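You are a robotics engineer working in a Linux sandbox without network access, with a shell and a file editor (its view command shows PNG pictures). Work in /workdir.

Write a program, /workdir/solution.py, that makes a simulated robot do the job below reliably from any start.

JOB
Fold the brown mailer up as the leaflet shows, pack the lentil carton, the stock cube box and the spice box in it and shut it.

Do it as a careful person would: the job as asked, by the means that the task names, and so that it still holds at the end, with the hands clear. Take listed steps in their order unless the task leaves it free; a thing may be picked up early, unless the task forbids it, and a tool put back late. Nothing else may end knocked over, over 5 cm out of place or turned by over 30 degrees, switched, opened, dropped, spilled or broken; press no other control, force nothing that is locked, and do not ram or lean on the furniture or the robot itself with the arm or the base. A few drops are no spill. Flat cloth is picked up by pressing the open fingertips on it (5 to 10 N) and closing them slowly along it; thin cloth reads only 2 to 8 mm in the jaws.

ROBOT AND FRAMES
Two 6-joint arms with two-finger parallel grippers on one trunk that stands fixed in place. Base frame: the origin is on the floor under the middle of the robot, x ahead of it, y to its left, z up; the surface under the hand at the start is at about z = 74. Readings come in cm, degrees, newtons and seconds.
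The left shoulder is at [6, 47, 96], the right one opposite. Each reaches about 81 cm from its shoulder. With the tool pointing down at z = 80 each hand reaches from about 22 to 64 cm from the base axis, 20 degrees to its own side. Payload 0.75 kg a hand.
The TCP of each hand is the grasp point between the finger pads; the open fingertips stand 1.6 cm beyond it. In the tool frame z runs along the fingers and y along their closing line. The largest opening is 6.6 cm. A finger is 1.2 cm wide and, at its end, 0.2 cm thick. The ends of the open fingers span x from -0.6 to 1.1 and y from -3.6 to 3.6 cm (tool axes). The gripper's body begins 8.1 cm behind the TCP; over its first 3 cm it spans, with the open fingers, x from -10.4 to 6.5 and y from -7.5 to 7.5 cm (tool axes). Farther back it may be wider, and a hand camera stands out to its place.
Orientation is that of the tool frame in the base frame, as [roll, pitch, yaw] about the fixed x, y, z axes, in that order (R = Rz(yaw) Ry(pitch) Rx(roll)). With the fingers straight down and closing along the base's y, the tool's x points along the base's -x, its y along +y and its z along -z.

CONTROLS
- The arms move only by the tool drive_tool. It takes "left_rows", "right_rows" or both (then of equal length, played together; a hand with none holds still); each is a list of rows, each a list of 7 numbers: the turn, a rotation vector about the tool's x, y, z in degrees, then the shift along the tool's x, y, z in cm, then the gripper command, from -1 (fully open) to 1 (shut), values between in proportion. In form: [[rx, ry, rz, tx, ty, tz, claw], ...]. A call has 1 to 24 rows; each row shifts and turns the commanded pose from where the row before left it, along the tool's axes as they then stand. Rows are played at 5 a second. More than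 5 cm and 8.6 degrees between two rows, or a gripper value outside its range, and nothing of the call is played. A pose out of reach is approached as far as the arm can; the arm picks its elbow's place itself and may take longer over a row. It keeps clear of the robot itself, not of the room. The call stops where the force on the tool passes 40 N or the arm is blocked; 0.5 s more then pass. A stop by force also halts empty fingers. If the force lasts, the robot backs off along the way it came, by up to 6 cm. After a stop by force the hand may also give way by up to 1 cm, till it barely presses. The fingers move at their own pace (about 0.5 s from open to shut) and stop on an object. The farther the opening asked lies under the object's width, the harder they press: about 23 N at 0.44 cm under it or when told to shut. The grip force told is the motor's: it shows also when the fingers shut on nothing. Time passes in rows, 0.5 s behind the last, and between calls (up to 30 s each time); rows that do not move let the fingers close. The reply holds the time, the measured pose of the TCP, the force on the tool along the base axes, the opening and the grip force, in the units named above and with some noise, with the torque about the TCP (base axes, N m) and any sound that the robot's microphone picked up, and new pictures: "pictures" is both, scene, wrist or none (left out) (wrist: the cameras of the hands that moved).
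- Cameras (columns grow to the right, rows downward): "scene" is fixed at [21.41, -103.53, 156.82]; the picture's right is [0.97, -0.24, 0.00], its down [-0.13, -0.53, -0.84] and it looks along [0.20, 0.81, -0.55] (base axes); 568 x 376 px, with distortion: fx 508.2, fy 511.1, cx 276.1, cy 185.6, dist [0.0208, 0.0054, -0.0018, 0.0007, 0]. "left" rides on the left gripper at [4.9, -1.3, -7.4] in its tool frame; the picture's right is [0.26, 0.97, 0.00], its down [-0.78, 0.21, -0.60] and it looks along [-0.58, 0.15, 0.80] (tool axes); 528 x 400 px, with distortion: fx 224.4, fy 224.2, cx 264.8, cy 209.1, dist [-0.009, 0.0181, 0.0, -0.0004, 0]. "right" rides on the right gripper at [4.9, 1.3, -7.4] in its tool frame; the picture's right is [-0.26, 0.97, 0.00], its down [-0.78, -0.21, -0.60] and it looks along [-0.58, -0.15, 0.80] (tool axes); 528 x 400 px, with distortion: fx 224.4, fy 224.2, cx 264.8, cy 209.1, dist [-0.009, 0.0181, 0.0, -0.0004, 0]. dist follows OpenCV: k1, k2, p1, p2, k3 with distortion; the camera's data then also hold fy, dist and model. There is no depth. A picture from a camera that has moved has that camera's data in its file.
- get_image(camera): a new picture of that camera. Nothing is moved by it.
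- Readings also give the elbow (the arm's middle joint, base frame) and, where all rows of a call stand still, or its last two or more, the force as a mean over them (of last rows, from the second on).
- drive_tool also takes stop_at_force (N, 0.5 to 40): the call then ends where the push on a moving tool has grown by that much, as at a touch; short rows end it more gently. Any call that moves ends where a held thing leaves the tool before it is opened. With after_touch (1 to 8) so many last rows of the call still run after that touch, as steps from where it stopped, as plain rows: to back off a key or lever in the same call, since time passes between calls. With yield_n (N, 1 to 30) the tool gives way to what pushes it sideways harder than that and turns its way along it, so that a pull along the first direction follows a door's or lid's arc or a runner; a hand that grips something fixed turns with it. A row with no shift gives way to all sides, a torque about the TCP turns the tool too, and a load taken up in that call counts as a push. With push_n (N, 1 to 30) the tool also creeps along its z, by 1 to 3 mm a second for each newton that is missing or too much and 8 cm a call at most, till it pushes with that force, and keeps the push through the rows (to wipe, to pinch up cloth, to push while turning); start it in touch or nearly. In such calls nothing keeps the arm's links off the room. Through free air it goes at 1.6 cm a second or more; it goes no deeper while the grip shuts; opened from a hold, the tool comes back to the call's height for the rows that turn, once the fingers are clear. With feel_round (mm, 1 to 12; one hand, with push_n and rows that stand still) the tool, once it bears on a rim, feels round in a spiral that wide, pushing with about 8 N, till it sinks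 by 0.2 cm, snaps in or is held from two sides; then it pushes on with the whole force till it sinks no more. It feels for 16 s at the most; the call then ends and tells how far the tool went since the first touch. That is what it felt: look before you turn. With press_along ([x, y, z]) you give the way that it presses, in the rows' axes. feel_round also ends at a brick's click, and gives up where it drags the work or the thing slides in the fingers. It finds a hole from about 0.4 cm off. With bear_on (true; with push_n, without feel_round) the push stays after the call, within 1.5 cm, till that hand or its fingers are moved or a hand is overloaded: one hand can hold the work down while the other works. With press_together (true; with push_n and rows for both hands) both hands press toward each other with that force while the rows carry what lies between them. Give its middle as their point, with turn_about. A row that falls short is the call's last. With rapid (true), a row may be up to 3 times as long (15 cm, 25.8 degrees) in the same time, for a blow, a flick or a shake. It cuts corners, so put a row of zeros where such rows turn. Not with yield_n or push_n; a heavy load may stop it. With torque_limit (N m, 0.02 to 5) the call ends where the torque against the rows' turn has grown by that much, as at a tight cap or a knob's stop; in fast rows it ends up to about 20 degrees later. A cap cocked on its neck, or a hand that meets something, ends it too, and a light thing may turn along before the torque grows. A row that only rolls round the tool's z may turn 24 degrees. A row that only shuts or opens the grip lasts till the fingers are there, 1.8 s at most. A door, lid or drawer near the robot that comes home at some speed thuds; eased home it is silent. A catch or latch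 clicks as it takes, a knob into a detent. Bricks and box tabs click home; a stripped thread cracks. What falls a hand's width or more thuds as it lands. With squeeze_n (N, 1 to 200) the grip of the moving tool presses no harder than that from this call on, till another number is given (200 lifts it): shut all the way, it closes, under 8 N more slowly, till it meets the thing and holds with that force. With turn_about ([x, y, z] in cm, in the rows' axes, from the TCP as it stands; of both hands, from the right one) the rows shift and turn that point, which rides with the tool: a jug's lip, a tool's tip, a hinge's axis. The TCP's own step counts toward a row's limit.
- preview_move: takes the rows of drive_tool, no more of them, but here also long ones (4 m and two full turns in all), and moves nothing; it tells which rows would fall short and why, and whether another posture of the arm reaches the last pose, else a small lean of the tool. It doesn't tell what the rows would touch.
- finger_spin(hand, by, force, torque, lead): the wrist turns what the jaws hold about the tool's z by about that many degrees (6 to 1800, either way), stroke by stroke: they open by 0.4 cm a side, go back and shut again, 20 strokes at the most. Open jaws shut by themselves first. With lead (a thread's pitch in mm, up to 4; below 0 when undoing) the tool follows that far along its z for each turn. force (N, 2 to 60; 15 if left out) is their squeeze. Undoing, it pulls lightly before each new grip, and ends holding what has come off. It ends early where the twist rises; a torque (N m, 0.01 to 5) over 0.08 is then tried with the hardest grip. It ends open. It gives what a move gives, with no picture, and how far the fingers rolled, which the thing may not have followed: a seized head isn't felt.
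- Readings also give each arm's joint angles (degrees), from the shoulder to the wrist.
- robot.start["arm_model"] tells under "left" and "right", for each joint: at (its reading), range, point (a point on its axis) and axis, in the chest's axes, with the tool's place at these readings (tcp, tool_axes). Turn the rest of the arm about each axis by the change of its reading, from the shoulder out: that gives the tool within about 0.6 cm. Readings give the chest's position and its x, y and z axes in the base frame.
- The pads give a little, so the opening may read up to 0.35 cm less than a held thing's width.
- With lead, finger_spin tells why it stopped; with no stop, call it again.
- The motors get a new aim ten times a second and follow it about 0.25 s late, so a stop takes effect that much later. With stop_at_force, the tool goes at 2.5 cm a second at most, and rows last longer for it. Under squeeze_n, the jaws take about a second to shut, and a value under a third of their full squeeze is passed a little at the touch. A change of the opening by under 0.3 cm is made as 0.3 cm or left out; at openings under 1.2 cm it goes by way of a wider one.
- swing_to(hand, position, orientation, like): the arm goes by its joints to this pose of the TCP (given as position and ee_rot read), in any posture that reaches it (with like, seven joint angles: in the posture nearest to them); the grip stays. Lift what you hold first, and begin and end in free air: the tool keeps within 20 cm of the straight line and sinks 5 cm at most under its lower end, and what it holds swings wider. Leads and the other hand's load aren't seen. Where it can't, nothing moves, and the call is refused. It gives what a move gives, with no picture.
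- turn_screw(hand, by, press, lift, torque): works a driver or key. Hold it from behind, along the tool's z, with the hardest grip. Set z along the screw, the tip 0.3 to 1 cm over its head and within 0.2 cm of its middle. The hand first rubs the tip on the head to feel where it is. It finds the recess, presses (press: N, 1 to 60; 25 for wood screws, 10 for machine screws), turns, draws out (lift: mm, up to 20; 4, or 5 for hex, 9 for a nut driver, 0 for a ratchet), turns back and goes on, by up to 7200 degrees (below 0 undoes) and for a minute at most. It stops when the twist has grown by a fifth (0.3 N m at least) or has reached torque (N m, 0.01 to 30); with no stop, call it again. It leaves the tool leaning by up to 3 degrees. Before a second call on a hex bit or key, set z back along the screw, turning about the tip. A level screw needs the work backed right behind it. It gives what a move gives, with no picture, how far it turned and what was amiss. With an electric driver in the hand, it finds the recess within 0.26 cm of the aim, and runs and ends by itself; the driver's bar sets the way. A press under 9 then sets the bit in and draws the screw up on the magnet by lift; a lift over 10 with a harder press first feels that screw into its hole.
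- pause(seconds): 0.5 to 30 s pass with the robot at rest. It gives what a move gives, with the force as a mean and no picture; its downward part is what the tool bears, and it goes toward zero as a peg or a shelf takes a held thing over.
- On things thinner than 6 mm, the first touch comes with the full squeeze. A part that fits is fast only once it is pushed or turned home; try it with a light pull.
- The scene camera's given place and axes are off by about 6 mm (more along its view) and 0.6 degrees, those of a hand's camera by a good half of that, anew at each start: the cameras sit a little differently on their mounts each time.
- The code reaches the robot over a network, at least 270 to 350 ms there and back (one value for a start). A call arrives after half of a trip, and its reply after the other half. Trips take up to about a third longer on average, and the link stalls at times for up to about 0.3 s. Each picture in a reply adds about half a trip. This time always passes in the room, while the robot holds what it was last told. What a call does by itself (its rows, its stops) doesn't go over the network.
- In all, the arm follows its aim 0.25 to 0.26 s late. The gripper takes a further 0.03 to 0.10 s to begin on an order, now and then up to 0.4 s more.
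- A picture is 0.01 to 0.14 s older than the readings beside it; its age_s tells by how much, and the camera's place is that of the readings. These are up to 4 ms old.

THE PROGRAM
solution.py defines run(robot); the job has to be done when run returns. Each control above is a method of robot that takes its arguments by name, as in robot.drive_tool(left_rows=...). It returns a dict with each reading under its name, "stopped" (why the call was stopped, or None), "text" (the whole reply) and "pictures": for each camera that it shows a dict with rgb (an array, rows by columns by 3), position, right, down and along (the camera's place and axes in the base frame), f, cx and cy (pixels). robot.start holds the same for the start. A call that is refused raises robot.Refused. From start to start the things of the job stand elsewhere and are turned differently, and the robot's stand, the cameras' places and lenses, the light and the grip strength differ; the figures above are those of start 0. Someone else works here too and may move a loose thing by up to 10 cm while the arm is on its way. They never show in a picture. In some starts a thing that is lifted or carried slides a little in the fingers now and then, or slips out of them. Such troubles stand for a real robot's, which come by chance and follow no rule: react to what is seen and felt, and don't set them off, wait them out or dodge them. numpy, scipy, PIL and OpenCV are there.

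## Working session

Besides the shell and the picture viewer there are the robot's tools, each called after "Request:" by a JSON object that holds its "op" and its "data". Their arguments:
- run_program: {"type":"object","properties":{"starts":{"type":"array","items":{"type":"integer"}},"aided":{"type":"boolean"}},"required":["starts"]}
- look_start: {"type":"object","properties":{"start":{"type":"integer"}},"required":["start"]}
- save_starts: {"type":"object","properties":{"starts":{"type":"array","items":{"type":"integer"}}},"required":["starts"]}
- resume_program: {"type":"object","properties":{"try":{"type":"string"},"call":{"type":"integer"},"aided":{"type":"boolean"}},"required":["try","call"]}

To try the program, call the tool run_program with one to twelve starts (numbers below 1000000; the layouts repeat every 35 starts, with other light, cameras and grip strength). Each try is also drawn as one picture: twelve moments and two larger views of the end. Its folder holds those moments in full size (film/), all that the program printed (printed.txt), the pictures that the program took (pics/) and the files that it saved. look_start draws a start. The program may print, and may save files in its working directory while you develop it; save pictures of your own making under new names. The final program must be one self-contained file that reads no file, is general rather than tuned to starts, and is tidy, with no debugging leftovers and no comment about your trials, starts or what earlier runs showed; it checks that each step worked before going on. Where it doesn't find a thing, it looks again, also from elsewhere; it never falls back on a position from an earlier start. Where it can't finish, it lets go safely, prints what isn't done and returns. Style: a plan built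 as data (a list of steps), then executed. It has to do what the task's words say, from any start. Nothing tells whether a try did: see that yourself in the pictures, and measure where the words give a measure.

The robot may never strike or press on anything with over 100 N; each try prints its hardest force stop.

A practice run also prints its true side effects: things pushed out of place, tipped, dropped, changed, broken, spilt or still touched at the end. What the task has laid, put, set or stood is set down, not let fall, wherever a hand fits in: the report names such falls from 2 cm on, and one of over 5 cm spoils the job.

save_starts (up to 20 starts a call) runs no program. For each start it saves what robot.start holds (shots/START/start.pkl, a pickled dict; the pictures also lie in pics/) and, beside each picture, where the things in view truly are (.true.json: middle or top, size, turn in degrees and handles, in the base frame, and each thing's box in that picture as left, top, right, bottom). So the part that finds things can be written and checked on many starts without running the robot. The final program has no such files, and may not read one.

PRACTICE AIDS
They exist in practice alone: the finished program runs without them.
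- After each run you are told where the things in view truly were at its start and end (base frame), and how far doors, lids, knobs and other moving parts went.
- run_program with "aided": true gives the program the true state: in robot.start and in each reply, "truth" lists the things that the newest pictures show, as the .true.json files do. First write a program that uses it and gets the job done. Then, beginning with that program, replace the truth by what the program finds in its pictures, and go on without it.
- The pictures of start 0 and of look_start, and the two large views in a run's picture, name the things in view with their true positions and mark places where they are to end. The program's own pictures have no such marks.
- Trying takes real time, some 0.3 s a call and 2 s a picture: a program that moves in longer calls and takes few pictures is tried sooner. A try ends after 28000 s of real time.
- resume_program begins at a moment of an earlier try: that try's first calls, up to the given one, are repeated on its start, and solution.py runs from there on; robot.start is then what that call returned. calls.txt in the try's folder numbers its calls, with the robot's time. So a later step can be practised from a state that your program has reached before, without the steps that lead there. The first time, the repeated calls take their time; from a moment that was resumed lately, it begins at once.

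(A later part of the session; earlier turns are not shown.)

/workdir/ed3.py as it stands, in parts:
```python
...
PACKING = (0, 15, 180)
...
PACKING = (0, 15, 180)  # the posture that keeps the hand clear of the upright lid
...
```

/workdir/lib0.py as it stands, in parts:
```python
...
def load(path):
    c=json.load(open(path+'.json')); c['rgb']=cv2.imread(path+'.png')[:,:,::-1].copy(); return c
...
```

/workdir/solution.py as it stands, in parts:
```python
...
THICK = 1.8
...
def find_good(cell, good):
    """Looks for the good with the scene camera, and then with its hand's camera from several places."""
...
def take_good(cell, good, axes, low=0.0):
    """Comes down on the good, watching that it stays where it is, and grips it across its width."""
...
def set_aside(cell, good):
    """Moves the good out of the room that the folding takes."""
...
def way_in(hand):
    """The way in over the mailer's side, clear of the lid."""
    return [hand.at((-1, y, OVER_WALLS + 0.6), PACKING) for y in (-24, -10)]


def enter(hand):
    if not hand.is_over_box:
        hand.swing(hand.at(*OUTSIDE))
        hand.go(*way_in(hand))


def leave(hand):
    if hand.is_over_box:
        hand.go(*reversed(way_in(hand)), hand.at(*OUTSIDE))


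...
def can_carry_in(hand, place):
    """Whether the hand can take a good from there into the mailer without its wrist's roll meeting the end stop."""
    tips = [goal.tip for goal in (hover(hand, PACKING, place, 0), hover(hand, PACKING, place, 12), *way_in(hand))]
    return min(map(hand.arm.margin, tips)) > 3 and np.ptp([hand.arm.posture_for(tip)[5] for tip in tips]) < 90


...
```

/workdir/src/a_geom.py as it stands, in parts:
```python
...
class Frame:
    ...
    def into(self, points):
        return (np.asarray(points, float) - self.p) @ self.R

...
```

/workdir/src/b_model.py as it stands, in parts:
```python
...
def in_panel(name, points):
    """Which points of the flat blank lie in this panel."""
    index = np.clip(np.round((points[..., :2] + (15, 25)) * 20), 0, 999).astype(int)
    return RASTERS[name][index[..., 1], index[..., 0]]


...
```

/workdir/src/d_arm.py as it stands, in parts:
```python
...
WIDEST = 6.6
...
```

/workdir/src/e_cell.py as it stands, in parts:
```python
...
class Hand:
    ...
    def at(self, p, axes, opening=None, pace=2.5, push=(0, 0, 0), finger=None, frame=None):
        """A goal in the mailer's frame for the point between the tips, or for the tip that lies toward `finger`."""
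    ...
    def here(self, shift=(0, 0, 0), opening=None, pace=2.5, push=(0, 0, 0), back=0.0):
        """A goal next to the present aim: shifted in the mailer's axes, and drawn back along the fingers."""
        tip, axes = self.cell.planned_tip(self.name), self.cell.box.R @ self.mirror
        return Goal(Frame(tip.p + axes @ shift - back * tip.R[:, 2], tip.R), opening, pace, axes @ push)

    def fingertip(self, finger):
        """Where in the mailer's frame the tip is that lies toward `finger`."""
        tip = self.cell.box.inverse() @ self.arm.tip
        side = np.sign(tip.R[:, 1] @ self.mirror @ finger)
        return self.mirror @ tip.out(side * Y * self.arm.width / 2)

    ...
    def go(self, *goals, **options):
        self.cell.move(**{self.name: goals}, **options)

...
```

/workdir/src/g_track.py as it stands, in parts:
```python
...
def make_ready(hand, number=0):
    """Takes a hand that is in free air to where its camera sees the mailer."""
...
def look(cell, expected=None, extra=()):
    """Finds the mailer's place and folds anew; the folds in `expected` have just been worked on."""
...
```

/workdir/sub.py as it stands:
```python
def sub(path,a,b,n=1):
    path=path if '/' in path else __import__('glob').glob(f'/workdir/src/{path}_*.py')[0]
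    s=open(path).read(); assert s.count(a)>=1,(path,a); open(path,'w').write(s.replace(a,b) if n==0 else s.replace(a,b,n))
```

View /tmp/m.png

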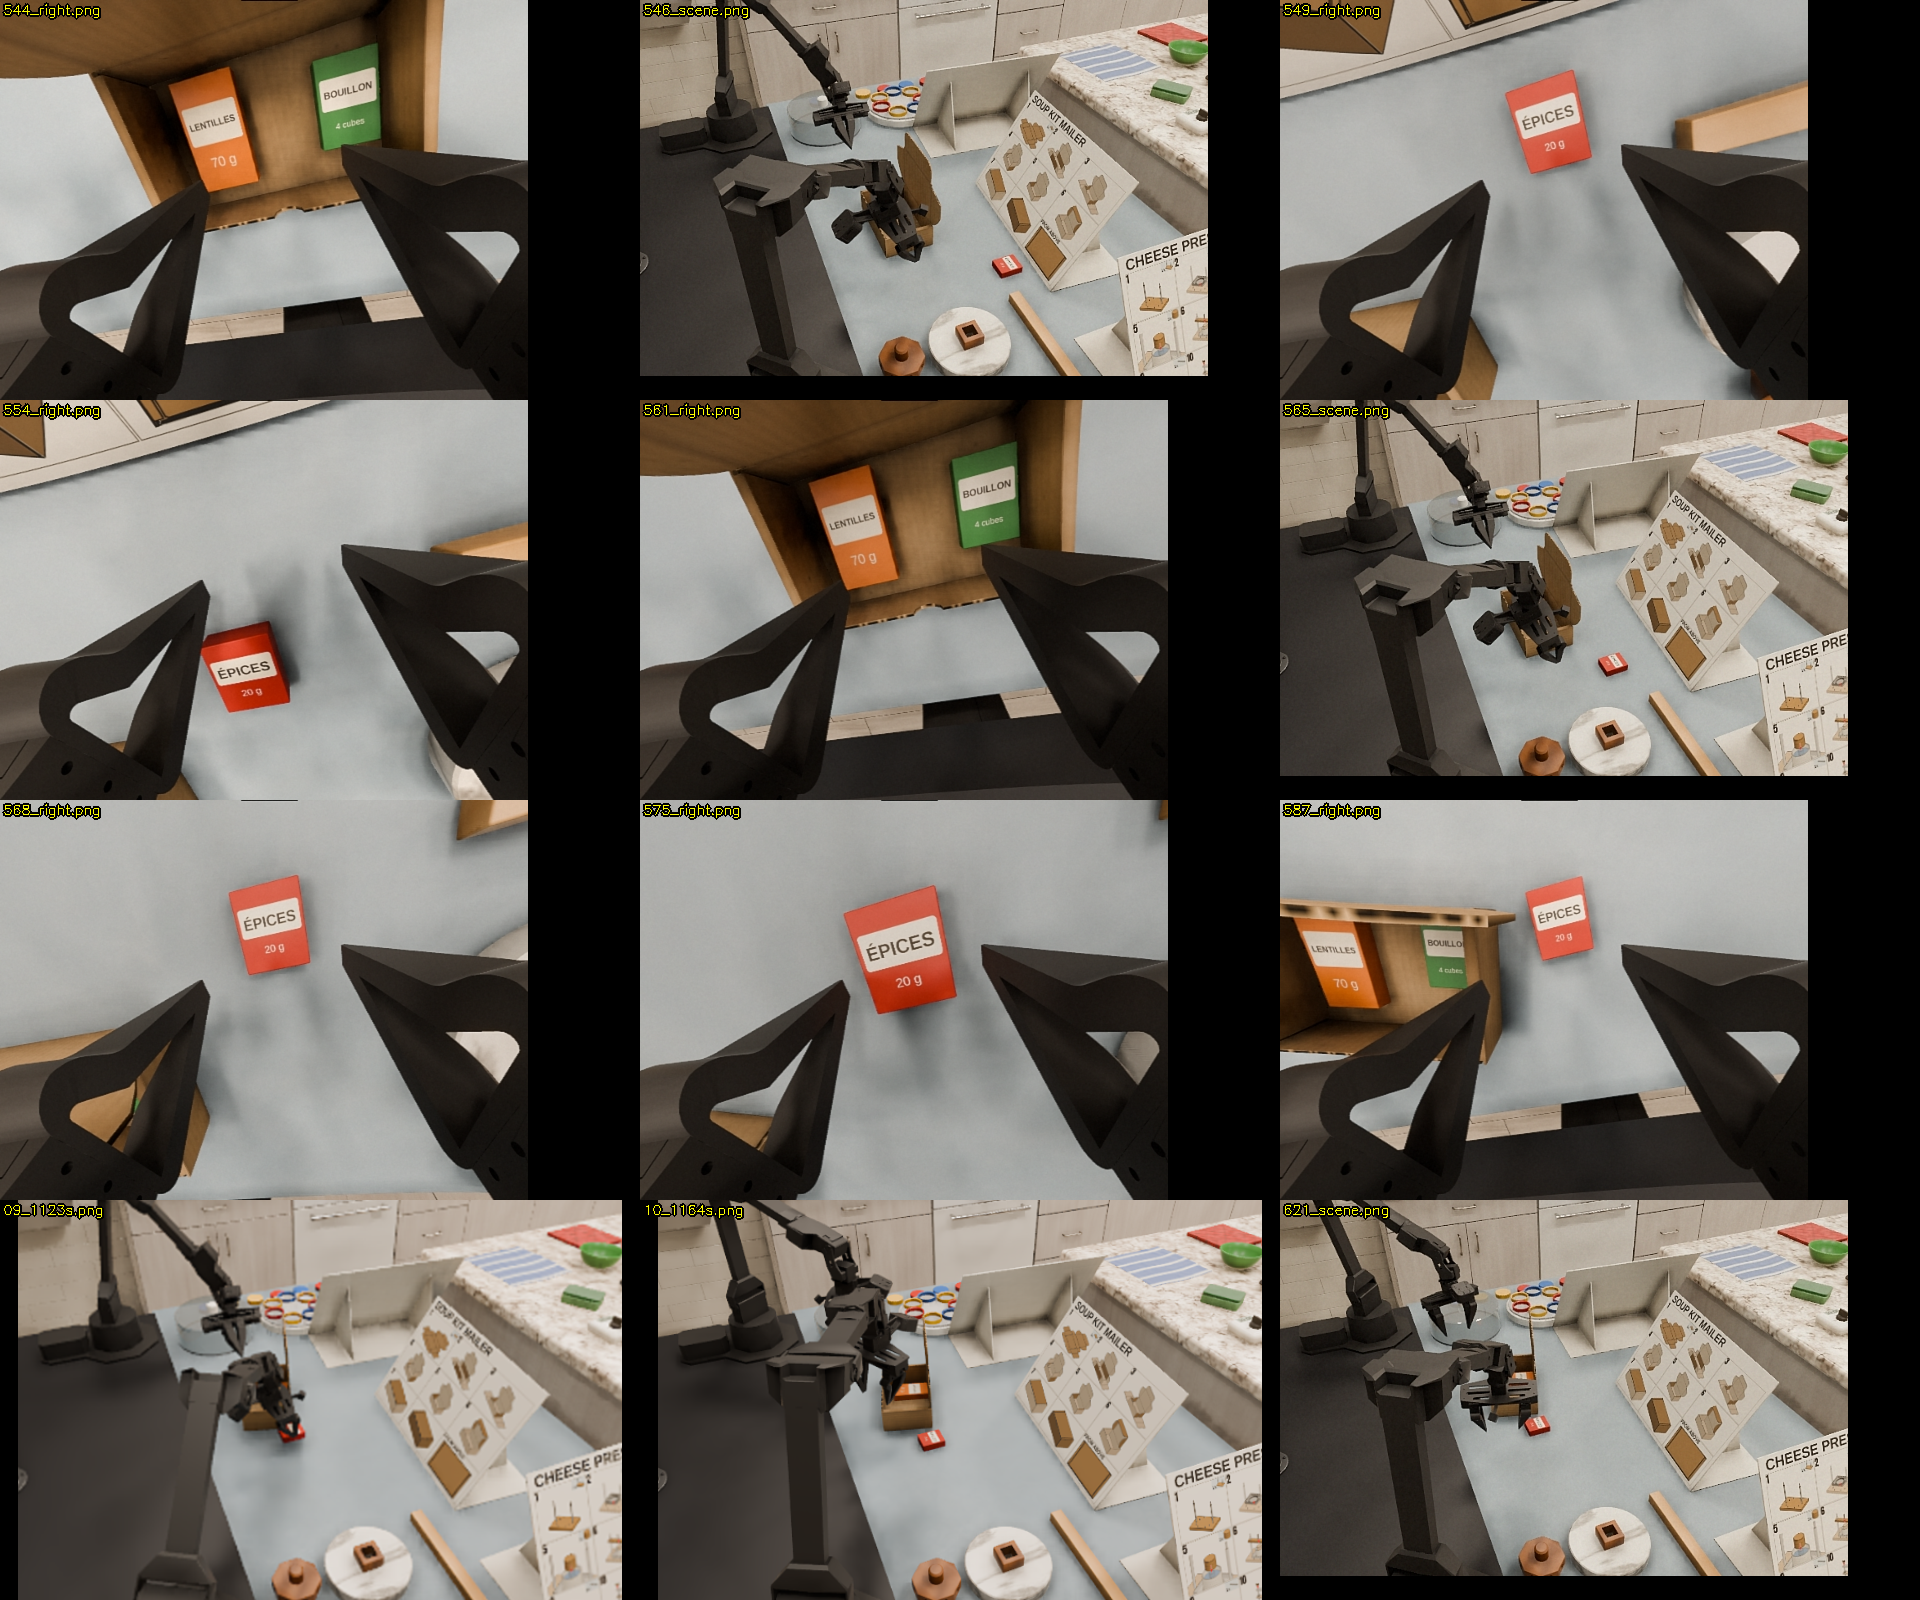

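```bash
cd /workdir; cat t44.py; cat src/b_model.py; grep -n "def slide_box" -A32 src/j_fold.py; grep -n "def press_rim" -A22 src/j_fold.py
```

```text
"""pack with displaced goods, kinematically: python3 t44.py"""
import sys,copy,numpy as np
from multiprocessing import Pool
from dry import *
import dry as D
s=np.linspace(0,1,30)[:,None]
LEAF=np.concatenate([np.array([x,40.2,74])*(1-s)+np.array([x+1.5,24,103])*s for x in np.arange(59.7,80,1.)]+[np.array([70,y,74])*(1-s)+np.array([84,y,100])*s for y in np.arange(-20,20.1,1.)])
LT=cKDTree(LEAF)
def trial(args):
    seed,gi=args; rng=np.random.default_rng(seed); good=GOODS[gi]
    cell=fresh(14); cell.box=on_table(*PACKING_PLACE); cell.angles={n:90 for n in PANELS if n.endswith(("front","back","ear","outer","top","inner"))}; cell.angles['lid']=0
    tree=cKDTree(card(cell.box,cell.angles))
    cell.goods={g:on_table(*g.aside) for g in GOODS[gi:]}
    for g in GOODS[:gi]: cell.goods[g]=slot(cell,{LENTILS:4.8,STOCK:-5.75}[g] if gi==2 else g.slot)
    while True:
        r,a=rng.uniform(4,10),rng.uniform(0,2*np.pi); pl=on_table(good.aside[0]+r*np.cos(a),good.aside[1]+r*np.sin(a),good.aside[2]+rng.uniform(-30,30))
        c=pl.out([(x*good.length/2,y*good.width/2,0) for x in(-1,0,1) for y in (-1,0,1)])
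        if ((c[:,0]>59.5)&(c[:,1]>22)&(c[:,1]<41)).any() or c[:,0].max()>68 or cyl(c,61,57,11,5)<1 or cyl(c,35,56.5,10,5)<1 or cyl(c,40.8,-37,8,3)<1 or ((c[:,1]<-30)&(abs(c[:,0]-54.5)<2.5)).any(): continue
        if any(good_gap(c,g,cell.goods[g])<1.5 for g in GOODS[gi+1:]): continue
        break
    cell.goods[good]=pl; worst={}; ctx={}
    def keep(k,d):
        if d<worst.get(k,1.0): worst[k]=round(float(d),1)
    def test(h,j,w):
        a=cell.arms[h]; tool=a.nominal(j); keep('j',np.minimum(j-a.limits[:,0],a.limits[:,1]-j).min())
        for k,p in gripper(h,w).items():
            p=tool.out(p)
            if k!='finger': keep('table',p[:,2].min()-TABLE); keep('card',tree.query(p)[0].min()+0.3)
            keep('leaf',LT.query(p)[0].min()); keep('cover',cyl(p,35,56.5,10,8)); keep('maker',cyl(p,61,57,11,6)); keep('marble',min(cyl(p,40.8,-37,8,3),cyl(p,40.8,-37,3.5,9)))
            for g in GOODS[gi+1:]: keep('good',good_gap(p,g,cell.goods[g])+0.6)
    def play(commands,**o):
        for h,fr in commands.items():
            a=cell.arms[h]
            for j,(_,w) in list(zip(ctx[h],fr))[::2]+[(a.aim,fr[-1])]: a.joints=j; a.opening=w; test(h,j,w if w>0 else good.width)
            a.width=a.opening if a.opening>0 else good.width
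    for h,a in cell.arms.items():
        def cf(j,lag,push,h=h,a=a): ctx.setdefault(h,[]).append(j); return a.nominal(j)
        a.command_for=cf
    move=cell.move
    def mv(**k): ctx['left']=[];ctx['right']=[]; move(**k)
    def swing_to(hand,like,**k):
        a=cell.arms[hand]; j0,j1=a.joints,np.delete(like,2)
        for s in np.linspace(0,1,12): test(hand,j0+s*(j1-j0),a.opening)
        a.joints=j1; return dict(stopped=None,text='')
    cell.robot.swing_to=swing_to; cell.play=play; cell.move=mv; cell.settle=lambda *a:None; cell.picture=lambda *a:None
    G['find_good']=lambda c,g:c.goods[g]; G['fit_good']=lambda c,p,g,guess:(c.goods[g],1)
    hand=cell.hands[good.hand]; hand.swing(hand.at(*OUTSIDE)); worst.clear(); res='ok'
    calls=[]; sa=D.set_aside
    def sa2(*a): calls.append(1); sa(*a)
    G['set_aside']=sa2
    try:
        if 'always' in sys.argv: sa2(cell,good)
        G['pack'](cell,good)
    except Failed as e: res=str(e)[:40]+str([f.name for f in traceback.extract_tb(sys.exc_info()[2])][1:4])
    return gi,pl.p[:2].round(1),round(pl.yaw),len(calls),res,worst
if __name__=='__main__':
    with Pool(8) as p: out=p.map(trial,[(s,g) for g in range(3) for s in range(60)])
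    for g in range(3):
        o=[r for r in out if r[0]==g]; print(GOODS[g].name,'fail',sum(r[4]!='ok' for r in o),'aside',sum(r[3] for r in o),'touch',sum(any(v<0.5 for k,v in r[5].items() if k!='j') for r in o),'of',len(o))
        if 'v' in sys.argv:
            for r in sorted(o,key=lambda r:r[1][0]):
                if r[4]!='ok' or any(v<0.5 for v in r[5].values()): print('  ',*r[1:])


# ---------------------------------------------------------------- the mailer

CARD = 0.3  # thickness of the card
RIM = 6.1  # height of the rolled side walls


def both_halves(half):
    return half + [(x, -y) for x, y in reversed(half)]


def make_panels():
    """name: (parent, a point of the crease, its axis, outline), all as the blank lies flat."""
    panels = {
        "floor": (None, None, None, both_halves([(-5.9, 9.82), (5.9, 9.82)])),
        "front": ("floor", (-5.9, 0), (0, 1, 0), both_halves([(-10.65, 0.3), (-11.05, 0.87), (-11.68, 1.05),
                                                             (-11.68, 9.5), (-5.9, 9.5)])),
        "back": ("floor", (5.9, 0), (0, -1, 0), both_halves([(5.9, 9.5), (11.7, 9.5)])),
        "lid": ("back", (11.7, 0), (0, -1, 0), both_halves([(11.7, 8.72), (23.18, 8.72)])),
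        "flap": ("lid", (23.18, 0), (0, -1, 0), both_halves([(23.18, 8.25), (26.1, 8.25), (27.06, 8.05),
                                                            (27.72, 7.63), (28.17, 6.97), (28.4, 5.94)])),
    }
    ear = [(6.35, 9.5), (6.35, 14.7), (6.72, 15.03), (9.93, 15.03), (11.3, 12.55), (11.5, 9.5)]
    wing = [(12.1, 8.72), (12.3, 9.64), (12.77, 10.5), (13.76, 11.59), (15.4, 12.78), (16.97, 13.63),
            (20.83, 13.6), (22.55, 8.72)]
    for hand, s in SIDE.items():
        for name, parent, crease, outline in (
                ("front ear", "front", 9.5, [(-x, y) for x, y in ear]),
                ("back ear", "back", 9.5, ear),
                ("outer", "floor", 9.82, [(-6.02, 9.82), (-6.02, 15.63), (6.02, 15.63), (6.02, 9.82)]),
                ("top", hand + " outer", 15.63, [(-5.68, 15.63), (-5.68, 16.32), (5.68, 16.32), (5.68, 15.63)]),
                ("inner", hand + " top", 16.32, [(-5.66, 16.32), (-5.33, 21.97), (5.33, 21.97), (5.66, 16.32)]),
                ("wing", "lid", 8.72, wing)):
            panels[f"{hand} {name}"] = (parent, (0, s * crease), (s, 0, 0), [(x, s * y) for x, y in outline])
    return panels


PANELS = make_panels()
TABS = [(x, s * 22.1) for x in (-3.1, 3.1) for s in (1, -1)]  # these break the straight edge of the inner walls


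def panel_frames(angles):
    """For each panel, the frame that takes its points from the flat blank to where they are now."""
    frames = {}
    for name, (parent, point, axis, _) in PANELS.items():
        if parent is None:
            frames[name] = Frame()
        else:
            R = turn(angles.get(name, 0.0) * np.array(axis))
            pivot = vec(*point, CARD / 2)
            frames[name] = frames[parent] @ Frame(pivot - R @ pivot, R)
    return frames


def outline_raster(outline, scale=20):
    raster = np.zeros((50 * scale, 50 * scale), np.uint8)
    cv2.fillPoly(raster, [np.round((np.array(outline) + (15, 25)) * scale * 16).astype(np.int32)], 1, shift=4)
    return raster > 0


RASTERS = {name: outline_raster(panel[3]) for name, panel in PANELS.items()}


def in_panel(name, points):
    """Which points of the flat blank lie in this panel."""
    index = np.clip(np.round((points[..., :2] + (15, 25)) * 20), 0, 999).astype(int)
    return RASTERS[name][index[..., 1], index[..., 0]]


def panel_edges(name, step=0.45):
    """Points along a panel's outline, with the outward direction at each."""
    outline = np.c_[PANELS[name][3], np.full(len(PANELS[name][3]), CARD / 2)]
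    points, outward = [], []
    for a, b in zip(outline, np.roll(outline, -1, axis=0)):
        count = max(1, int(np.linalg.norm(b - a) / step))
        normal = unit(np.cross(b - a, [0, 0, 1]))
        if in_panel(name, (a + b) / 2 + 0.15 * normal):
            normal = -normal
        for share in (np.arange(count) + 0.5) / count:
            point = a + share * (b - a)
            if not any(abs(point[0] - x) < 1.5 and abs(point[1] - y) < 0.3 for x, y in TABS):
                points.append(point)
                outward.append(normal)
    return np.array(points), np.array(outward)


EDGES = {name: panel_edges(name) for name in PANELS}


def first_hit(frames, origin, rays):
    """How far along each ray the first panel lies (inf for none), and that panel's number."""
    depth = np.full(rays.shape[:-1], np.inf)
    which = np.full(rays.shape[:-1], -1)
    for number, (name, frame) in enumerate(frames.items()):
        start, along = frame.into(origin), rays @ frame.R
        t = (CARD / 2 - start[2]) / np.where(abs(along[..., 2]) < 1e-6, 1e-6, along[..., 2])
        hit = (t > 0) & (t < depth) & in_panel(name, start + t[..., None] * along)
        depth[hit], which[hit] = t[hit], number
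    return depth, which
270:def slide_box(cell, place):
271-    """Slides the open box there with the fingertips on its rims, or on the side that still lies flat."""
272-    def contact(hand, height, pace=2.5, push=0):
273-        if cell.angles.get(hand.name + " outer", 0) > 80:
274-            return over_rim(hand, height - 0.2, pace=pace, push=-push * Z)
275-        return hand.at((-3, -13, 0.4 + height), (90, 30, 0), 0, pace, -push * Z)
276-    if near(cell.box, on_table(*place), 1, 2.5):
277-        return
278-    both(cell, lambda hand: [contact(hand, 4), contact(hand, 1.2)], settle=0.2)
279-    both(cell, lambda hand: [contact(hand, 0, 0.3), contact(hand, 0, push=4)])
280-    cell.box = on_table(*place)
281-    both(cell, lambda hand: [contact(hand, 0, 0.8, 4)])
282-    both(cell, leave_rim)
283-
284-
285-FLAP_REST = 60  # the angle that the creased flap keeps
286-
287-
288-def bend_flap(cell):
289-    """Takes the tuck flap by its faces and creases it toward the inside."""
290-    hand, first, top = cell.hands["right"], cell.angles.get("flap", 0), 116
291-    held = Frame((26.18, -4.6, CARD / 2), tool_axes((-cosd(63), sind(63), 0), (sind(63), cosd(63), 0)))
292-
293-    def on_flap(lid, flap, opening=0, back=0, **more):
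294-        pose = panel_frames({"back": 90, "lid": lid, "flap": flap})["flap"] @ held @ Frame(-back * Z)
295-        return hand.at(pose.p, pose.R, opening, **more)
296-
297-    hand.other.go(*press_rim(hand.other, 12))
298-    hand.swing(on_flap(0, first, back=8))
299-    hand.go(on_flap(0, first, 5, back=8), on_flap(0, first, 5))
300-    hand.go(on_flap(0, first))
301-    if hand.arm.width < 0.08:
302-        raise Failed("the flap is not between the fingers")
38:def press_rim(hand, force, **pose):
39-    """The way onto the rim of the side wall, ending with that push."""
40-    return [over_rim(hand, 2.7, **pose), over_rim(hand, 1, **pose), over_rim(hand, -0.1, pace=0.3, **pose),
41-            over_rim(hand, -0.1, push=-force * Z, **pose)]
42-
43-
44-def leave_rim(hand):
45-    return [hand.here(), hand.here(1.5 * Z, pace=0.5), hand.here((-2, -10, 7))]
46-
47-
48-def drag_blank(cell, place):
49-    """Slides the blank there under the fingertips, which keep clear of its cuts, of a raised lid and of the robot."""
50-    start, target = cell.box, on_table(*place)
51-    if cell.angles.get("back", 0) > 20:
52-        choices, axes, opening, nearest = [(-2.5, -11.5), (0.5, -11.5)], (90, 7, 0), 5, 26.7
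53-    else:
54-        choices, axes, opening, nearest = [(2.5, -12.3), (8.8, -8)], (90, 20, 0), 3, 28.5
55-    spots = {hand: spot for hand in cell.hands.values() for spot in reversed(choices)
56-             if start.out(hand.mirror @ (*spot, 0))[0] > nearest}
57-    if not spots:
58-        raise Failed("the blank lies too close to the robot")
59-
60-    def path(*heights, frame=start, **more):
```

```bash
cd /workdir; cat dry.py | head -80; python3 - <<'E'
import json,numpy as np
d=json.load(open('runs/091_start1038/pics/565_scene.json')); print(d.keys())
for u,v in ((332,263),(367,265)):
    r=np.array(d['along'])+np.array(d['right'])*(u-d['cx'])/d['f']+np.array(d['down'])*(v-d['cy'])/d['f']
    p=np.array(d['position']); print(p+r*(75.5-p[2])/r[2])
E
```

```text
"""kinematic dry run of the whole plan: python3 dry.py layout [v]"""
import glob,pickle,sys,traceback,numpy as np,lib0
G={'__name__':'sol'}; exec(''.join(open(f).read() for f in sorted(glob.glob('src/[a-z]_*.py'))),G); globals().update({k:v for k,v in G.items() if not k.startswith('__')})
from scipy.spatial import cKDTree
np.set_printoptions(linewidth=200,suppress=True,precision=1)
def boxpts(x,y,z,d=0.8):
    g=np.stack(np.meshgrid(*[np.linspace(a,b,int(abs(b-a)/d)+2) for a,b in (x,y,z)],indexing='ij'),-1)
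    m=np.ones(g.shape[:3],bool); m[1:-1,1:-1,1:-1]=False; return g[m]
BODY={h:dict(rail=boxpts((-3.2,3.2),(-7.5,7.5),(-8.1,-12.5),1.3),cam=boxpts((3.2,6.5),(-SIDE[h]*1.3-2.3,-SIDE[h]*1.3+2.3),(-7,-11),1.3),stalk=boxpts((-10.4,-3),(-1.2,1.2),(-8.1,-11),1.3),wrist=boxpts((-3.2,3.2),(-3.2,3.2),(-12.5,-24),2)) for h in HANDS}
def gripper(hand,w):
    sh=[(x,f*(w/2+y),1.68-d) for f in (-1,1) for d in np.arange(0,8.1,1) for x in (-0.1-0.34*d,0.9+0.21*d) for y in (0.09*d,0.42*d)]
    return dict(finger=np.array(sh),**BODY[hand])
_g=np.stack(np.meshgrid(np.arange(-12,29,0.6),np.arange(-22.4,22.5,0.6)),-1).reshape(-1,2)
PP={n:np.c_[_g[in_panel(n,_g)],np.full(in_panel(n,_g).sum(),0.15)] for n in PANELS}
def card(box,angles): fr=panel_frames(angles); return box.out(np.concatenate([fr[n].out(PP[n]) for n in PANELS]))
def cyl(p,x,y,r,h): return np.hypot(np.maximum(np.hypot(p[:,0]-x,p[:,1]-y)-r,0),np.maximum(p[:,2]-TABLE-h,0)).min()
def good_gap(p,good,place):
    q=abs(place.into(p)-(0,0,0.9))-(good.length/2,good.width/2,0.9); return np.linalg.norm(np.maximum(q,0),axis=1).min()
def fresh(i=14):
    st=pickle.load(open(f'shots/{i}/start.pkl','rb'))
    class R: start=st; Refused=KeyError
    c=Cell(R); T=lib0.truth(i); m=T['brown mailer']; c.box=on_table(m['centre'][0]+0.8,m['centre'][1],m['yaw']+90)
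    c.goods={g:on_table(T[g.name]['centre'][0]+0.8,T[g.name]['centre'][1],T[g.name]['yaw']+90) for g in GOODS}
    return c
LOW=[]
def dry(i,verbose=False,steps=range(1,99),limit=1.5):
    cell=fresh(i); worst={}; ctx={}
    def keep(k,d,lim=limit):
        if d<worst.get(k,(lim,))[0]: worst[k]=(d,[f.lineno for f in traceback.extract_stack() if f.filename=='<string>' and f.name not in('go','move','play','both','swing','lift_off')][-1:])
    def test(h,j,w,swing=False):
        a=cell.arms[h]; tool=a.nominal(j); m=np.minimum(j-a.limits[:,0],a.limits[:,1]-j); keep(f'{h[0]}.j{m.argmin()+1}',m.min(),5)
        if not swing: keep(f'{h[0]}.sing',abs(j[4]),8)
        o=cell.arms['left' if h=='right' else 'right']; op=o.nominal(o.joints).out(np.concatenate(list(gripper(o.hand,o.opening).values()))); P=gripper(h,w)
        if np.linalg.norm(o.nominal(o.joints).p-tool.p)<30: keep('hands',cKDTree(op).query(tool.out(np.concatenate(list(P.values()))))[0].min(),2.5)
        for k,p in P.items():
            p=tool.out(p); n=f'{h[0]}.{k}'+('~' if swing else '')
            if k!='finger' or swing: keep(n+'-table',p[:,2].min()-TABLE,1); keep(n+'-card',ctx['tree'].query(p)[0].min(),limit if swing else 0.8)
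            if ctx.get('n',0) in range(4,19): LOW.append(p[p[:,2]<TABLE+5])
            keep(n+'-platform',np.maximum(p[:,0]-17.5,p[:,2]-85).min(),1); keep(n+'-marble',min(cyl(p,40.8,-37,8,3),cyl(p,40.8,-37,3.5,9))); keep(n+'-hub',cyl(p,26.8,-36,5,6)); keep(n+'-cover',cyl(p,35.8,57,10,11))
            for g,pl in cell.goods.items():
                if g not in ctx['args'] or k!='finger': keep(n+'-'+g.name[:5],good_gap(p,g,pl),limit if k!='finger' else 0.6)
    def play(commands,**o):
        for h,fr in commands.items():
            a=cell.arms[h]
            for j,(_,w) in list(zip(ctx[h],fr))[::2]+[(a.aim,fr[-1])]: a.joints=j; a.opening=w; test(h,j,w)
            a.width=a.opening if a.opening>0 else next((g.width for g in ctx['args'] if g in GOODS),6.0)
            if verbose: print('   ',h[0],len(fr),a.aim.round().astype(int),cell.box.into(a.tip.p))
    for h,a in cell.arms.items():
        def cf(j,lag,push,h=h,a=a): ctx.setdefault(h,[]).append(j); return a.nominal(j)
        a.command_for=cf
    move=cell.move
    def mv(**k): ctx['left']=[];ctx['right']=[]; move(**k)
    def swing_to(hand,like,**k):
        a=cell.arms[hand]; j0,j1=a.joints,np.delete(like,2)
        for s in np.linspace(0,1,12): test(hand,j0+s*(j1-j0),a.opening,True)
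        a.joints=j1
        if verbose: print('    swing',hand[0],j1.round().astype(int))
        return dict(stopped=None,text='')
    cell.robot.swing_to=swing_to; cell.play=play; cell.move=mv; cell.settle=lambda *a:None; cell.picture=lambda *a:None
    def look(cell,expected=None,extra=()):
        cell.angles.update(expected or {}); ctx['tree']=cKDTree(card(cell.box,cell.angles))
        for h in cell.hands.values(): make_ready(h)
    G['let_set']=lambda *a:None; G['rough_fit']=lambda p,b,*a:(b,); G['fine_fit']=lambda p,b,*a:(b,0,1); G['look']=look; G['find_good']=lambda c,g:c.goods[g]; G['fit_good']=lambda c,p,g,guess:(c.goods[g],1)
    ctx['args']=(); look(cell); worst.clear()
    for n,step in enumerate(PLAN):
        if n not in steps: continue
        ctx['n']=n; ctx['args']=step.arguments; before=cell.box
        try: step.action(cell,*step.arguments); ok=step.check(cell)
        except Failed as e: ok=f'FAILED {e} {[f.lineno for f in traceback.extract_tb(sys.exc_info()[2])][1:3]}'
        if step.action in (drag_blank,slide_box):
            for s in np.linspace(0,1,6):
                p=card(before.toward(cell.box,s),cell.angles); LOW.append(p[p[:,2]<TABLE+3]); keep('card-marble',cyl(p,40.8,-37,8,3)); keep('card-hub',cyl(p,26.8,-36,5,6))
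                for g,pl in cell.goods.items(): keep('card-'+g.name[:5],good_gap(p,g,pl),3)
        if worst or ok is not True and ok is not np.True_ or verbose: print(i,n,step.words[:24],'' if ok is True or ok is np.True_ else ok,' '.join(f'{k}:{d:.1f}{l}' for k,(d,l) in worst.items()))
        worst.clear()
    return cell
if __name__=='__main__': dry(int(sys.argv[1]),len(sys.argv)>2)
dict_keys(['position', 'right', 'down', 'along', 'f', 'cx', 'cy', 'fy', 'dist', 'model', 'age_s'])
[ 51.43488639 -19.42948292  75.5       ]
[ 58.6823985  -22.98803404  75.5       ]
```

```bash
cd /workdir; time python3 t44.py v
```

```text
lentil carton fail 0 aside 18 touch 5 of 60
   [44.7 43.4] 20 0 ok {'cover': 0.0}
   [46.5 42.5] 0 0 ok {'cover': 0.0}
   [46.8 45.5] 3 0 ok {'cover': 0.0}
   [47.1 44. ] 5 0 ok {'cover': 0.0}
   [47.1 45.5] -7 1 ok {'cover': 0.0}
stock cube box fail 0 aside 5 touch 7 of 60
   [49.3 31.1] -16 1 ok {'leaf': 0.2}
   [51.1 30.3] -16 1 ok {'leaf': 0.2}
   [51.4 32.8] -16 1 ok {'leaf': 0.2}
   [52.8 35.5] -15 1 ok {'leaf': 0.1}
   [53.1 20.1] 35 0 ok {'card': 0.4}
   [55.  35.8] -20 1 ok {'leaf': 0.2}
   [56.2 19.6] 6 0 ok {'card': 0.4}
spice box fail 0 aside 10 touch 5 of 60
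   [ 54.8 -13.5] -5 0 ok {'card': 0.4}
   [ 55.1 -13.5] -15 0 ok {'card': 0.4}
   [ 55.3 -15. ] -23 0 ok {'card': 0.4}
   [ 57.8 -14. ] -5 0 ok {'card': 0.4}
   [ 63.3 -14.8] 3 1 ok {'card': 0.4}
real	0m42.914s
user	1m22.556s
sys	0m1.880s
```

```bash
cd /workdir; grep -h "inside q" runs/0[6-9]*/dev.txt | sed 's/.*q\(\[[^]]*\]\).*/\1/' | tr -d '[]' | tr ',' '\n' | sort -n | awk '{a[NR]=$1} END{print NR; for(i=1;i<=20;i++) printf "%s ",a[i]; print ""; print a[int(NR/2)]}'; grep -H "STOP" runs/*/dev.txt | grep -E "pack:|put_good|set_aside" | cut -c1-170 | tail -50; grep -H "no longer" runs/*/dev.txt | cut -c1-140 | tail -30
```

```text
584
0.01 0.06 0.27 0.59 0.86 0.88 0.9 0.9 0.9 0.9 0.91 0.91 0.91 0.91 0.91 0.91 0.92 0.92 0.92 0.92 
0.97
runs/062_start0/dev.txt:    # 471 STOP stopped in row 5 (left hand): the held thing left the tool; the commanded pose is now the measured one ['counted:1808', 'pack:1207'
runs/070_start19/dev.txt:    # 66 STOP stopped in row 1 (left hand): the held thing left the tool; th ['put_good:1150']
runs/070_start20/dev.txt:    # 461 STOP stopped in row 6 (left hand): the held thing left the tool; th ['pack:1253']
runs/073_start29/dev.txt:    # 451 STOP stopped in row 6 (left hand): the held thing left the tool; th ['pack:1278']
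runs/075_start103/dev.txt:    # 476 STOP stopped in row 5 (left hand): the held thing left the tool; th ['pack:1288']
runs/075_start107/dev.txt:    # 38 STOP stopped in row 8 (left hand): the held thing left the tool; th ['set_aside:1208']
runs/075_start111/dev.txt:    # 65 STOP stopped in row 7 (left hand): the held thing left the tool; th ['set_aside:1208']
runs/076_start119/dev.txt:    # 405 STOP stopped in row 8 (left hand): the held thing left the tool; th ['pack:1291']
runs/077_start122/dev.txt:    # 443 STOP stopped in row 8 (left hand): the held thing left the tool; th ['pack:1296']
runs/077_start128/dev.txt:    # 440 STOP stopped in row 10 (left hand): the held thing left the tool; t ['pack:1296']
runs/058_start14/dev.txt:  FAILED: the lentil carton is no longer where it was
runs/062_start1/dev.txt:  FAILED: the spice box is no longer where it was
runs/065_start0/dev.txt:  FAILED: the lentil carton is no longer where it was
runs/065_start31/dev.txt:  FAILED: the lentil carton is no longer where it was
runs/065_start31/dev.txt:  FAILED: the spice box is no longer where it was
runs/065_start5/dev.txt:  FAILED: the lentil carton is no longer where it was
runs/066_start12/dev.txt:  FAILED: the lentil carton is no longer where it was
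runs/066_start31/dev.txt:  FAILED: the lentil carton is no longer where it was
runs/066_start7/dev.txt:  FAILED: the stock cube box is no longer where it was
runs/066_start9/dev.txt:  FAILED: the spice box is no longer where it was
runs/068_start10/dev.txt:  FAILED: the lentil carton is no longer where it was
runs/068_start3/dev.txt:  FAILED: the spice box is no longer where it was
runs/068_start8/dev.txt:  FAILED: the lentil carton is no longer where it was
runs/070_start17/dev.txt:  FAILED: the lentil carton is no longer where it was
runs/070_start18/dev.txt:  FAILED: the lentil carton is no longer where it was
runs/070_start6/dev.txt:  FAILED: the stock cube box is no longer where it was
runs/071_start23/dev.txt:  FAILED: the lentil carton is no longer where it was
runs/071_start24/dev.txt:  FAILED: the lentil carton is no longer where it was
runs/073_start13/dev.txt:  FAILED: the lentil carton is no longer where it was
runs/073_start21/dev.txt:  FAILED: the lentil carton is no longer where it was
runs/073_start23/dev.txt:  FAILED: the lentil carton is no longer where it was
runs/075_start103/dev.txt:  FAILED: the stock cube box is no longer where it was
runs/075_start108/dev.txt:  FAILED: the stock cube box is no longer where it was
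runs/076_start113/dev.txt:  FAILED: the spice box is no longer where it was
runs/076_start120/dev.txt:  FAILED: the lentil carton is no longer where it was
runs/077_start128/dev.txt:  FAILED: the spice box is no longer where it was
runs/077_start133/dev.txt:  FAILED: the stock cube box is no longer where it was
runs/078_start137/dev.txt:  FAILED: the lentil carton is no longer where it was
runs/080_start1006/dev.txt:  FAILED: the stock cube box is no longer where it was
```

```bash
cd /workdir; for r in 070_start20 073_start29 075_start103 076_start119 077_start122 077_start128; do echo "== $r"; grep -A14 -E "STOP.*pack:" runs/$r/dev.txt | cut -c1-190 | grep -v "^  try" | head -12; done; echo; for f in $(grep -l "no longer" runs/0[5-9]*/dev.txt); do awk -v f=$f '/^[0-9]+ /{s=$1} /no longer/{print f, s}' $f; done | tr '\n' ';'; grep -H "inside q" runs/0[6-9]*/dev.txt | grep -E "q\[0\.[0-5]|, 0\.[0-5]" | cut -c1-200
```

```text
== 070_start20
    # 461 STOP stopped in row 6 (left hand): the held thing left the tool; th ['pack:1253']
  FAILED: stopped in row 6 (left hand): the held thing left the tool; the commanded pose is now the measured o
   [fail] [-0.1  0. ] 0.0 t0 Lt=82 Li=98 Rt=81 Ri=98 | l [13.  25.9  4.6] e[0. 0. 0.] w0.0 F[-0.  1. -1.] r [ -5.1 -24.   15. ] e[0. 0. 0.] w6.6 F[3. 3. 0.]
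  lenti r [39.5  5.2] 1 s0.56 in [0.1 3.7] 1 err [0.3 0.3] 1
  stock r [32.5 -9.4] 71 s0.00 in [ -6.9 -10.9] 71 err [-28.8 -33. ] 62
  lenti r [39.5  5.3] 0 s0.55 in [0.2 3.8] 0 err [0.3 0.4] 0
  stock r [30.7 14.4] -66 s-0.00 in [-8.6 12.8] -66 err [-26.8  -9.3] -75
  inside q[0.93, 0.97] err [ 0.1 -0. ] -0.0 le 1.3..6.3 st 23.8..29.3
  stock s [55.7 27.8] 10 s0.68 err [-0.  0.] 1
  stock l [55.9 27.9] 9 s0.63 err [0.2 0.1] 0
  stock l [55.9 27.9] 9 s0.60 err [0.2 0.1] 0
  lenti r [39.5  5.2] 0 s0.57 in [0.2 3.7] 0 err [0.3 0.3] 0
== 073_start29
    # 451 STOP stopped in row 6 (left hand): the held thing left the tool; th ['pack:1278']
  FAILED: stopped in row 6 (left hand): the held thing left the tool; the commanded pose is now the measured o
   [fail] [ 0.1 -0.1] 0.2 t0 Lt=83 Li=96 Rt=80 Ri=99 | l [ 8.8 32.8  4.6] e[0. 0. 0.] w1.87 F[ 0.  0. -0.] r [ -7.5 -21.4  15.4] e[0. 0. 0.] w6.6 F[2. 1. 1.]
  lenti r [ 30.7 -10.5] 67 s0.00 in [ -8.4 -11.7] 67 err [-26.4 -43.4] 59
  lenti r [ 30. -12.] 71 s-0.00 in [ -9.2 -13.2] 71 err [-27.4 -44.8] 63
  inside q[0.93, 0.96] err [-0.1 -0.1] 0.0 le 32.1..38.3
  lenti s [50.4 36.5] 9 s0.64 err [0.1 0.1] 0
  lenti l [50.1 36.6] 9 s0.60 err [-0.2  0.2] 0
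  lenti l [50.2 36.5] 9 s0.62 err [-0.1  0.1] 0
  lenti r [39.2  4.5] -0 s0.60 in [0.1 3.3] -0 err [-0.  -0.1] 0
  inside q[0.96] err [-0.1 -0.1] 0.2 le 0.8..5.8
21 pack the stock cube box #486
== 075_start103
    # 476 STOP stopped in row 5 (left hand): the held thing left the tool; th ['pack:1288']
  FAILED: stopped in row 5 (left hand): the held thing left the tool; the commanded pose is now the measured o
   [fail] [-0.2  0.1] -0.1 t0 Lt=82 Li=97 Rt=80 Ri=99 | l [15.5 26.7  3.8] e[0. 0. 0.] w1.6 F[-1.  1.  0.] r [ -5.2 -24.   15.3] e[0. 0. 0.] w6.59 F[1. 2. 2.]
  lenti r [39.7  5.2] 0 s0.63 in [0.5 3.8] -0 err [0.2 0.2] -0
  stock r [32.2 -9.1] 69 s0.00 in [ -7.1 -10.5] 69 err [-29.7 -32. ] 58
  lenti r [39.8  5.3] 0 s0.63 in [0.5 3.9] 0 err [0.3 0.3] -0
  stock r [29.4 14.9] 49 s-0.00 in [-9.8 13.5] 48 err [-27.6  -8. ] 37
  inside q[0.99, 0.96] err [ 0.2 -0.1] 0.2 le 1.4..6.4 st 24.0..29.7
  stock s [58.  28.6] 72 s0.21 err [ 3.2 -0.2] 60
  stock l [54.9 28.2] 11 s0.62 err [0. 0.] -0
  stock l [54.9 28.1] 11 s0.63 err [ 0.1 -0. ] -0
  stock l [55. 28.] 13 s0.61 err [ 0.1 -0.2] 1
== 076_start119
    # 405 STOP stopped in row 8 (left hand): the held thing left the tool; th ['pack:1291']
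  FAILED: stopped in row 8 (left hand): the held thing left the tool; the commanded pose is now the measured o
   [fail] [-0.  -0.1] -0.4 t0 Lt=83 Li=96 Rt=80 | l [ 5.3 30.1  6.1] e[0. 0. 0.] w2.67 F[ 0.  0. -1.] r [ -7.6 -21.7  15. ] e[0. 0. 0.] w6.59 F[0. 0. 0.]
  lenti r [29.  -9.3] 38 s-0.00 in [-10.1 -10.8] 39 err [-28.5 -41. ] 28
  lenti r [27.8 14.4] -41 s-0.00 in [-11.6  12.9] -40 err [-25.5 -17.5] -51
  inside q[0.97, 0.99] err [-0.2 -0.1] 0.2 le 32.0..38.4
  lenti s [50.4 36.2] 11 s0.72 err [0.5 0.1] 1
  lenti l [50.  36.1] 10 s0.61 err [0.1 0. ] 0
  lenti l [50.  36.1] 10 s0.62 err [0.1 0.1] 0
  lenti r [39.4  4.5] -1 s0.57 in [0.1 3.2] -0 err [-0.1 -0. ] 0
  inside q[0.99] err [-0.2 -0.1] 0.4 le 0.7..5.7
21 pack the stock cube box #441
== 077_start122
    # 443 STOP stopped in row 8 (left hand): the held thing left the tool; th ['pack:1296']
  FAILED: stopped in row 8 (left hand): the held thing left the tool; the commanded pose is now the measured o
   [fail] [-0.1 -0.1] -0.1 t0 Lt=82 Li=98 Rt=81 Ri=98 | l [ 5.1 29.9  6.3] e[0. 0. 0.] w2.56 F[0. 0. 0.] r [ -7.1 -21.5  15.4] e[0. 0. 0.] w6.57 F[-1. -2. -1.]
  lenti r [ 30.1 -10.3] 65 s-0.00 in [ -8.5 -11.7] 66 err [-24.4 -43.6] 58
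  lenti r [28.  13.9] -38 s-0.00 in [-11.   12.5] -36 err [-23.7 -19.2] -44
  inside q[0.97, 0.94] err [-0.1 -0.1] -0.0 le 32.5..38.8
  lenti s [49.8 35.9] 7 s0.42 err [0.4 0.1] 0
  lenti l [49.6 35.9] 7 s0.62 err [0.3 0.1] 1
  lenti l [49.2 36.1] 7 s0.60 err [-0.1  0.4] 0
  lenti l [49.1 36.1] 7 s0.59 err [-0.2  0.3] 0
  lenti r [39.1  4.4] -1 s0.62 in [0.2 3.4] 0 err [ 0.  -0.2] 1
  inside q[0.98] err [-0.1 -0.2] -0.1 le 0.9..6.0
== 077_start128
    # 440 STOP stopped in row 10 (left hand): the held thing left the tool; t ['pack:1296']
  FAILED: stopped in row 10 (left hand): the held thing left the tool; the commanded pose is now the measured 
   [fail] [ 0.  -0.1] 0.4 t0 Lt=84 Li=96 Rt=81 | l [ 1.4 26.6  8.3] e[0. 0. 0.] w1.34 F[-0. -1.  0.] r [ -6.9 -21.2  15.4] e[0. 0. 0.] w6.61 F[ 0. -1. -0.]
  lenti r [ 29.6 -10.2] 41 s-0.00 in [ -9.2 -11.4] 42 err [-16.6 -40.9] 39
  lenti r [28.9 13.9] -40 s-0.00 in [-10.3  12.7] -39 err [-16.4 -16.7] -42
  inside q[0.98, 0.99] err [-0.  -0.1] -0.1 le 32.5..38.8
  lenti s [45.1 31.1] 3 s0.70 err [ 0.5 -0.1] 1
  lenti l [44.8 31.1] 2 s0.62 err [ 0.1 -0.1] -0
  lenti l [44.7 31.2] 2 s0.60 err [ 0.1 -0. ] -0
  lenti r [39.6  4.5] -0 s0.62 in [0.5 3.6] 0 err [0.1 0. ] 0
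  inside q[0.98] err [ 0.  -0.1] 0.0 le 1.1..6.2
21 pack the stock cube box #480

runs/058_start14/dev.txt 20;runs/062_start1/dev.txt 3;runs/065_start0/dev.txt 1;runs/065_start31/dev.txt 20;runs/065_start31/dev.txt 23;runs/065_start5/dev.txt 20;runs/066_start12/dev.txt 20;runs/066_start31/dev.txt 20;runs/066_start7/dev.txt 2;runs/066_start9/dev.txt 3;runs/068_start10/dev.txt 1;runs/068_start3/dev.txt 3;runs/068_start8/dev.txt 1;runs/070_start17/dev.txt 1;runs/070_start18/dev.txt 1;runs/070_start6/dev.txt 2;runs/071_start23/dev.txt 1;runs/071_start24/dev.txt 1;runs/073_start13/dev.txt 20;runs/073_start21/dev.txt 20;runs/073_start23/dev.txt 1;runs/075_start103/dev.txt 2;runs/075_start108/dev.txt 21;runs/076_start113/dev.txt 23;runs/076_start120/dev.txt 1;runs/077_start128/dev.txt 3;runs/077_start133/dev.txt 2;runs/078_start137/dev.txt 1;runs/080_start1006/dev.txt 2;runs/064_start14/dev.txt:  inside q[0.01] err [  5.7 -10.9] -21.7 le 0.8..5.9 st -5.8..-1.2
runs/064_start14/dev.txt:  inside q[0.06] err [  2.8 -18.2] -21.7 le 0.8..5.9 st -5.8..-1.2
runs/064_start14/dev.txt:  inside q[0.27] err [  2.9 -18.4] -21.0 le 0.8..5.9 st -5.8..-1.2
runs/070_start20/dev.txt:  inside q[0.59] err [0.2 0. ] -0.2 le 2.6..7.8 st -8.4..-3.9
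```

```bash
cd /workdir; cat sub.py; python3 - <<'E'
from sub import sub
sub('i','''    leave(hand.other)
    enter(hand)
    for spot in ((-1.5, 0, 11), (-3, -1.5, 12.5)):
        hand.go(hand.at(spot, PACKING, WIDEST))
''','''    leave(hand.other)
    for spot in ((-1.5, 0, 11), (-3, -1.5, 12.5)):
        enter(hand)
        hand.go(hand.at(spot, PACKING, WIDEST))
''')
sub('i','''            cell.box = box
        fits = {good''','''            cell.box = box
        else:
            leave(hand)
            look(cell)
        fits = {good''')
sub('i','''        cell.inside = [good for good, (_, share) in fits.items() if share > 0.3]
''','''        cell.inside = [good for good, (place, share) in fits.items()
                       if share > 0.3 and in_panel("floor", cell.box.into(place.p))]
''')
sub('i','''def pack(cell, good):
''','''def draw_off(cell, good):
    """Draws a good that lies too close to the mailer's side away from it, under the shut fingertips."""
    hand = cell.hands[good.hand]
    x, y, _ = hand.mirror @ cell.box.into(cell.goods[good].p)

    def on_top(y, height, pace=2.5, push=0):
        return hand.at((x, y, THICK + height), (90, 30, 0), 0, pace, -push * Z)
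    make_ready(hand)
    hand.go(on_top(y - 4, 7), on_top(y - 0.8, 1.5), settle=0.2)
    hand.go(on_top(y - 0.8, 0, 0.3), on_top(y - 0.8, 0, push=4), on_top(-23, 0, 0.8, 4))
    hand.go(on_top(-23, 0), on_top(-23, 1.5, 0.5), on_top(-25, 10))
    make_ready(hand)


def pack(cell, good):
''')
sub('i','''        if not can_carry_in(hand, find_good(cell, good)):
            set_aside(cell, good)
        take_good(cell, good, PACKING, low)
        route = [hand.here(2.8 * Z, pace=1), *way_in(hand)]
''','''        if (abs(cell.box.into(find_good(cell, good).p)[:2]) < (6, 16.5)).all():
            draw_off(cell, good)
            find_good(cell, good)
        if not can_carry_in(hand, cell.goods[good]):
            set_aside(cell, good)
        take_good(cell, good, PACKING, low)
        past_wing = min(0, -22 - hand.fingertip(Y)[1])
        route = [hand.here(2.8 * Z, pace=1), hand.here((0, past_wing, 2.8)), *way_in(hand)]
''')
E
ls -d runs/0[78][0-9]*/state_23.pkl runs/09*/state_23.pkl 2>/dev/null | tail -12; cat exp_base.py; cat last.sh; python3 t44.py v
```

```text
def sub(path,a,b,n=1):
    path=path if '/' in path else __import__('glob').glob(f'/workdir/src/{path}_*.py')[0]
    s=open(path).read(); assert s.count(a)>=1,(path,a); open(path,'w').write(s.replace(a,b) if n==0 else s.replace(a,b,n))
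runs/078_start137/state_23.pkl
runs/078_start138/state_23.pkl
runs/078_start139/state_23.pkl
runs/078_start140/state_23.pkl
runs/078_start141/state_23.pkl
runs/078_start142/state_23.pkl
runs/078_start143/state_23.pkl
runs/078_start144/state_23.pkl
runs/089_start1013/state_23.pkl
runs/089_start1025/state_23.pkl
runs/089_start1028/state_23.pkl
runs/089_start1029/state_23.pkl
TRACE={'tuck_flap','shut_lid'}
_show=show
def show(cell,tag,cams=()): _show(cell,tag,('scene',*[c for c in cams if c!='scene' and tag=='fail']))
#!/bin/bash
cd /workdir; d=$(ls -d runs/* | tail -${2:-1}); for x in $d; do echo "== $x"; cat $x/dev.txt | cut -c1-${1:-200}; done
lentil carton fail 0 aside 18 touch 5 of 60
   [44.7 43.4] 20 0 ok {'cover': 0.0}
   [46.5 42.5] 0 0 ok {'cover': 0.0}
   [46.8 45.5] 3 0 ok {'cover': 0.0}
   [47.1 44. ] 5 0 ok {'cover': 0.0}
   [47.1 45.5] -7 1 ok {'cover': 0.0}
stock cube box fail 0 aside 5 touch 7 of 60
   [49.3 31.1] -16 1 ok {'leaf': 0.2}
   [51.1 30.3] -16 1 ok {'leaf': 0.2}
   [51.4 32.8] -16 1 ok {'leaf': 0.2}
   [52.8 35.5] -15 1 ok {'leaf': 0.1}
   [53.1 20.1] 35 0 ok {'card': 0.4}
   [55.  35.8] -20 1 ok {'leaf': 0.2}
   [58.3 18.3] -15 0 ok {'leaf': 0.4}
spice box fail 0 aside 10 touch 5 of 60
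   [ 54.4 -19.5] 24 0 ok {'j': 0.0}
   [ 54.8 -13.5] -5 0 ok {'card': 0.4}
   [ 55.1 -13.5] -15 0 ok {'card': 0.4}
   [ 55.3 -15. ] -23 0 ok {'card': 0.4}
   [ 57.8 -14. ] -5 0 ok {'card': 0.4}
   [ 61.1 -13.1] 20 0 ok {'j': 0.0}
   [ 63.3 -14.8] 3 1 ok {'card': 0.4}
```

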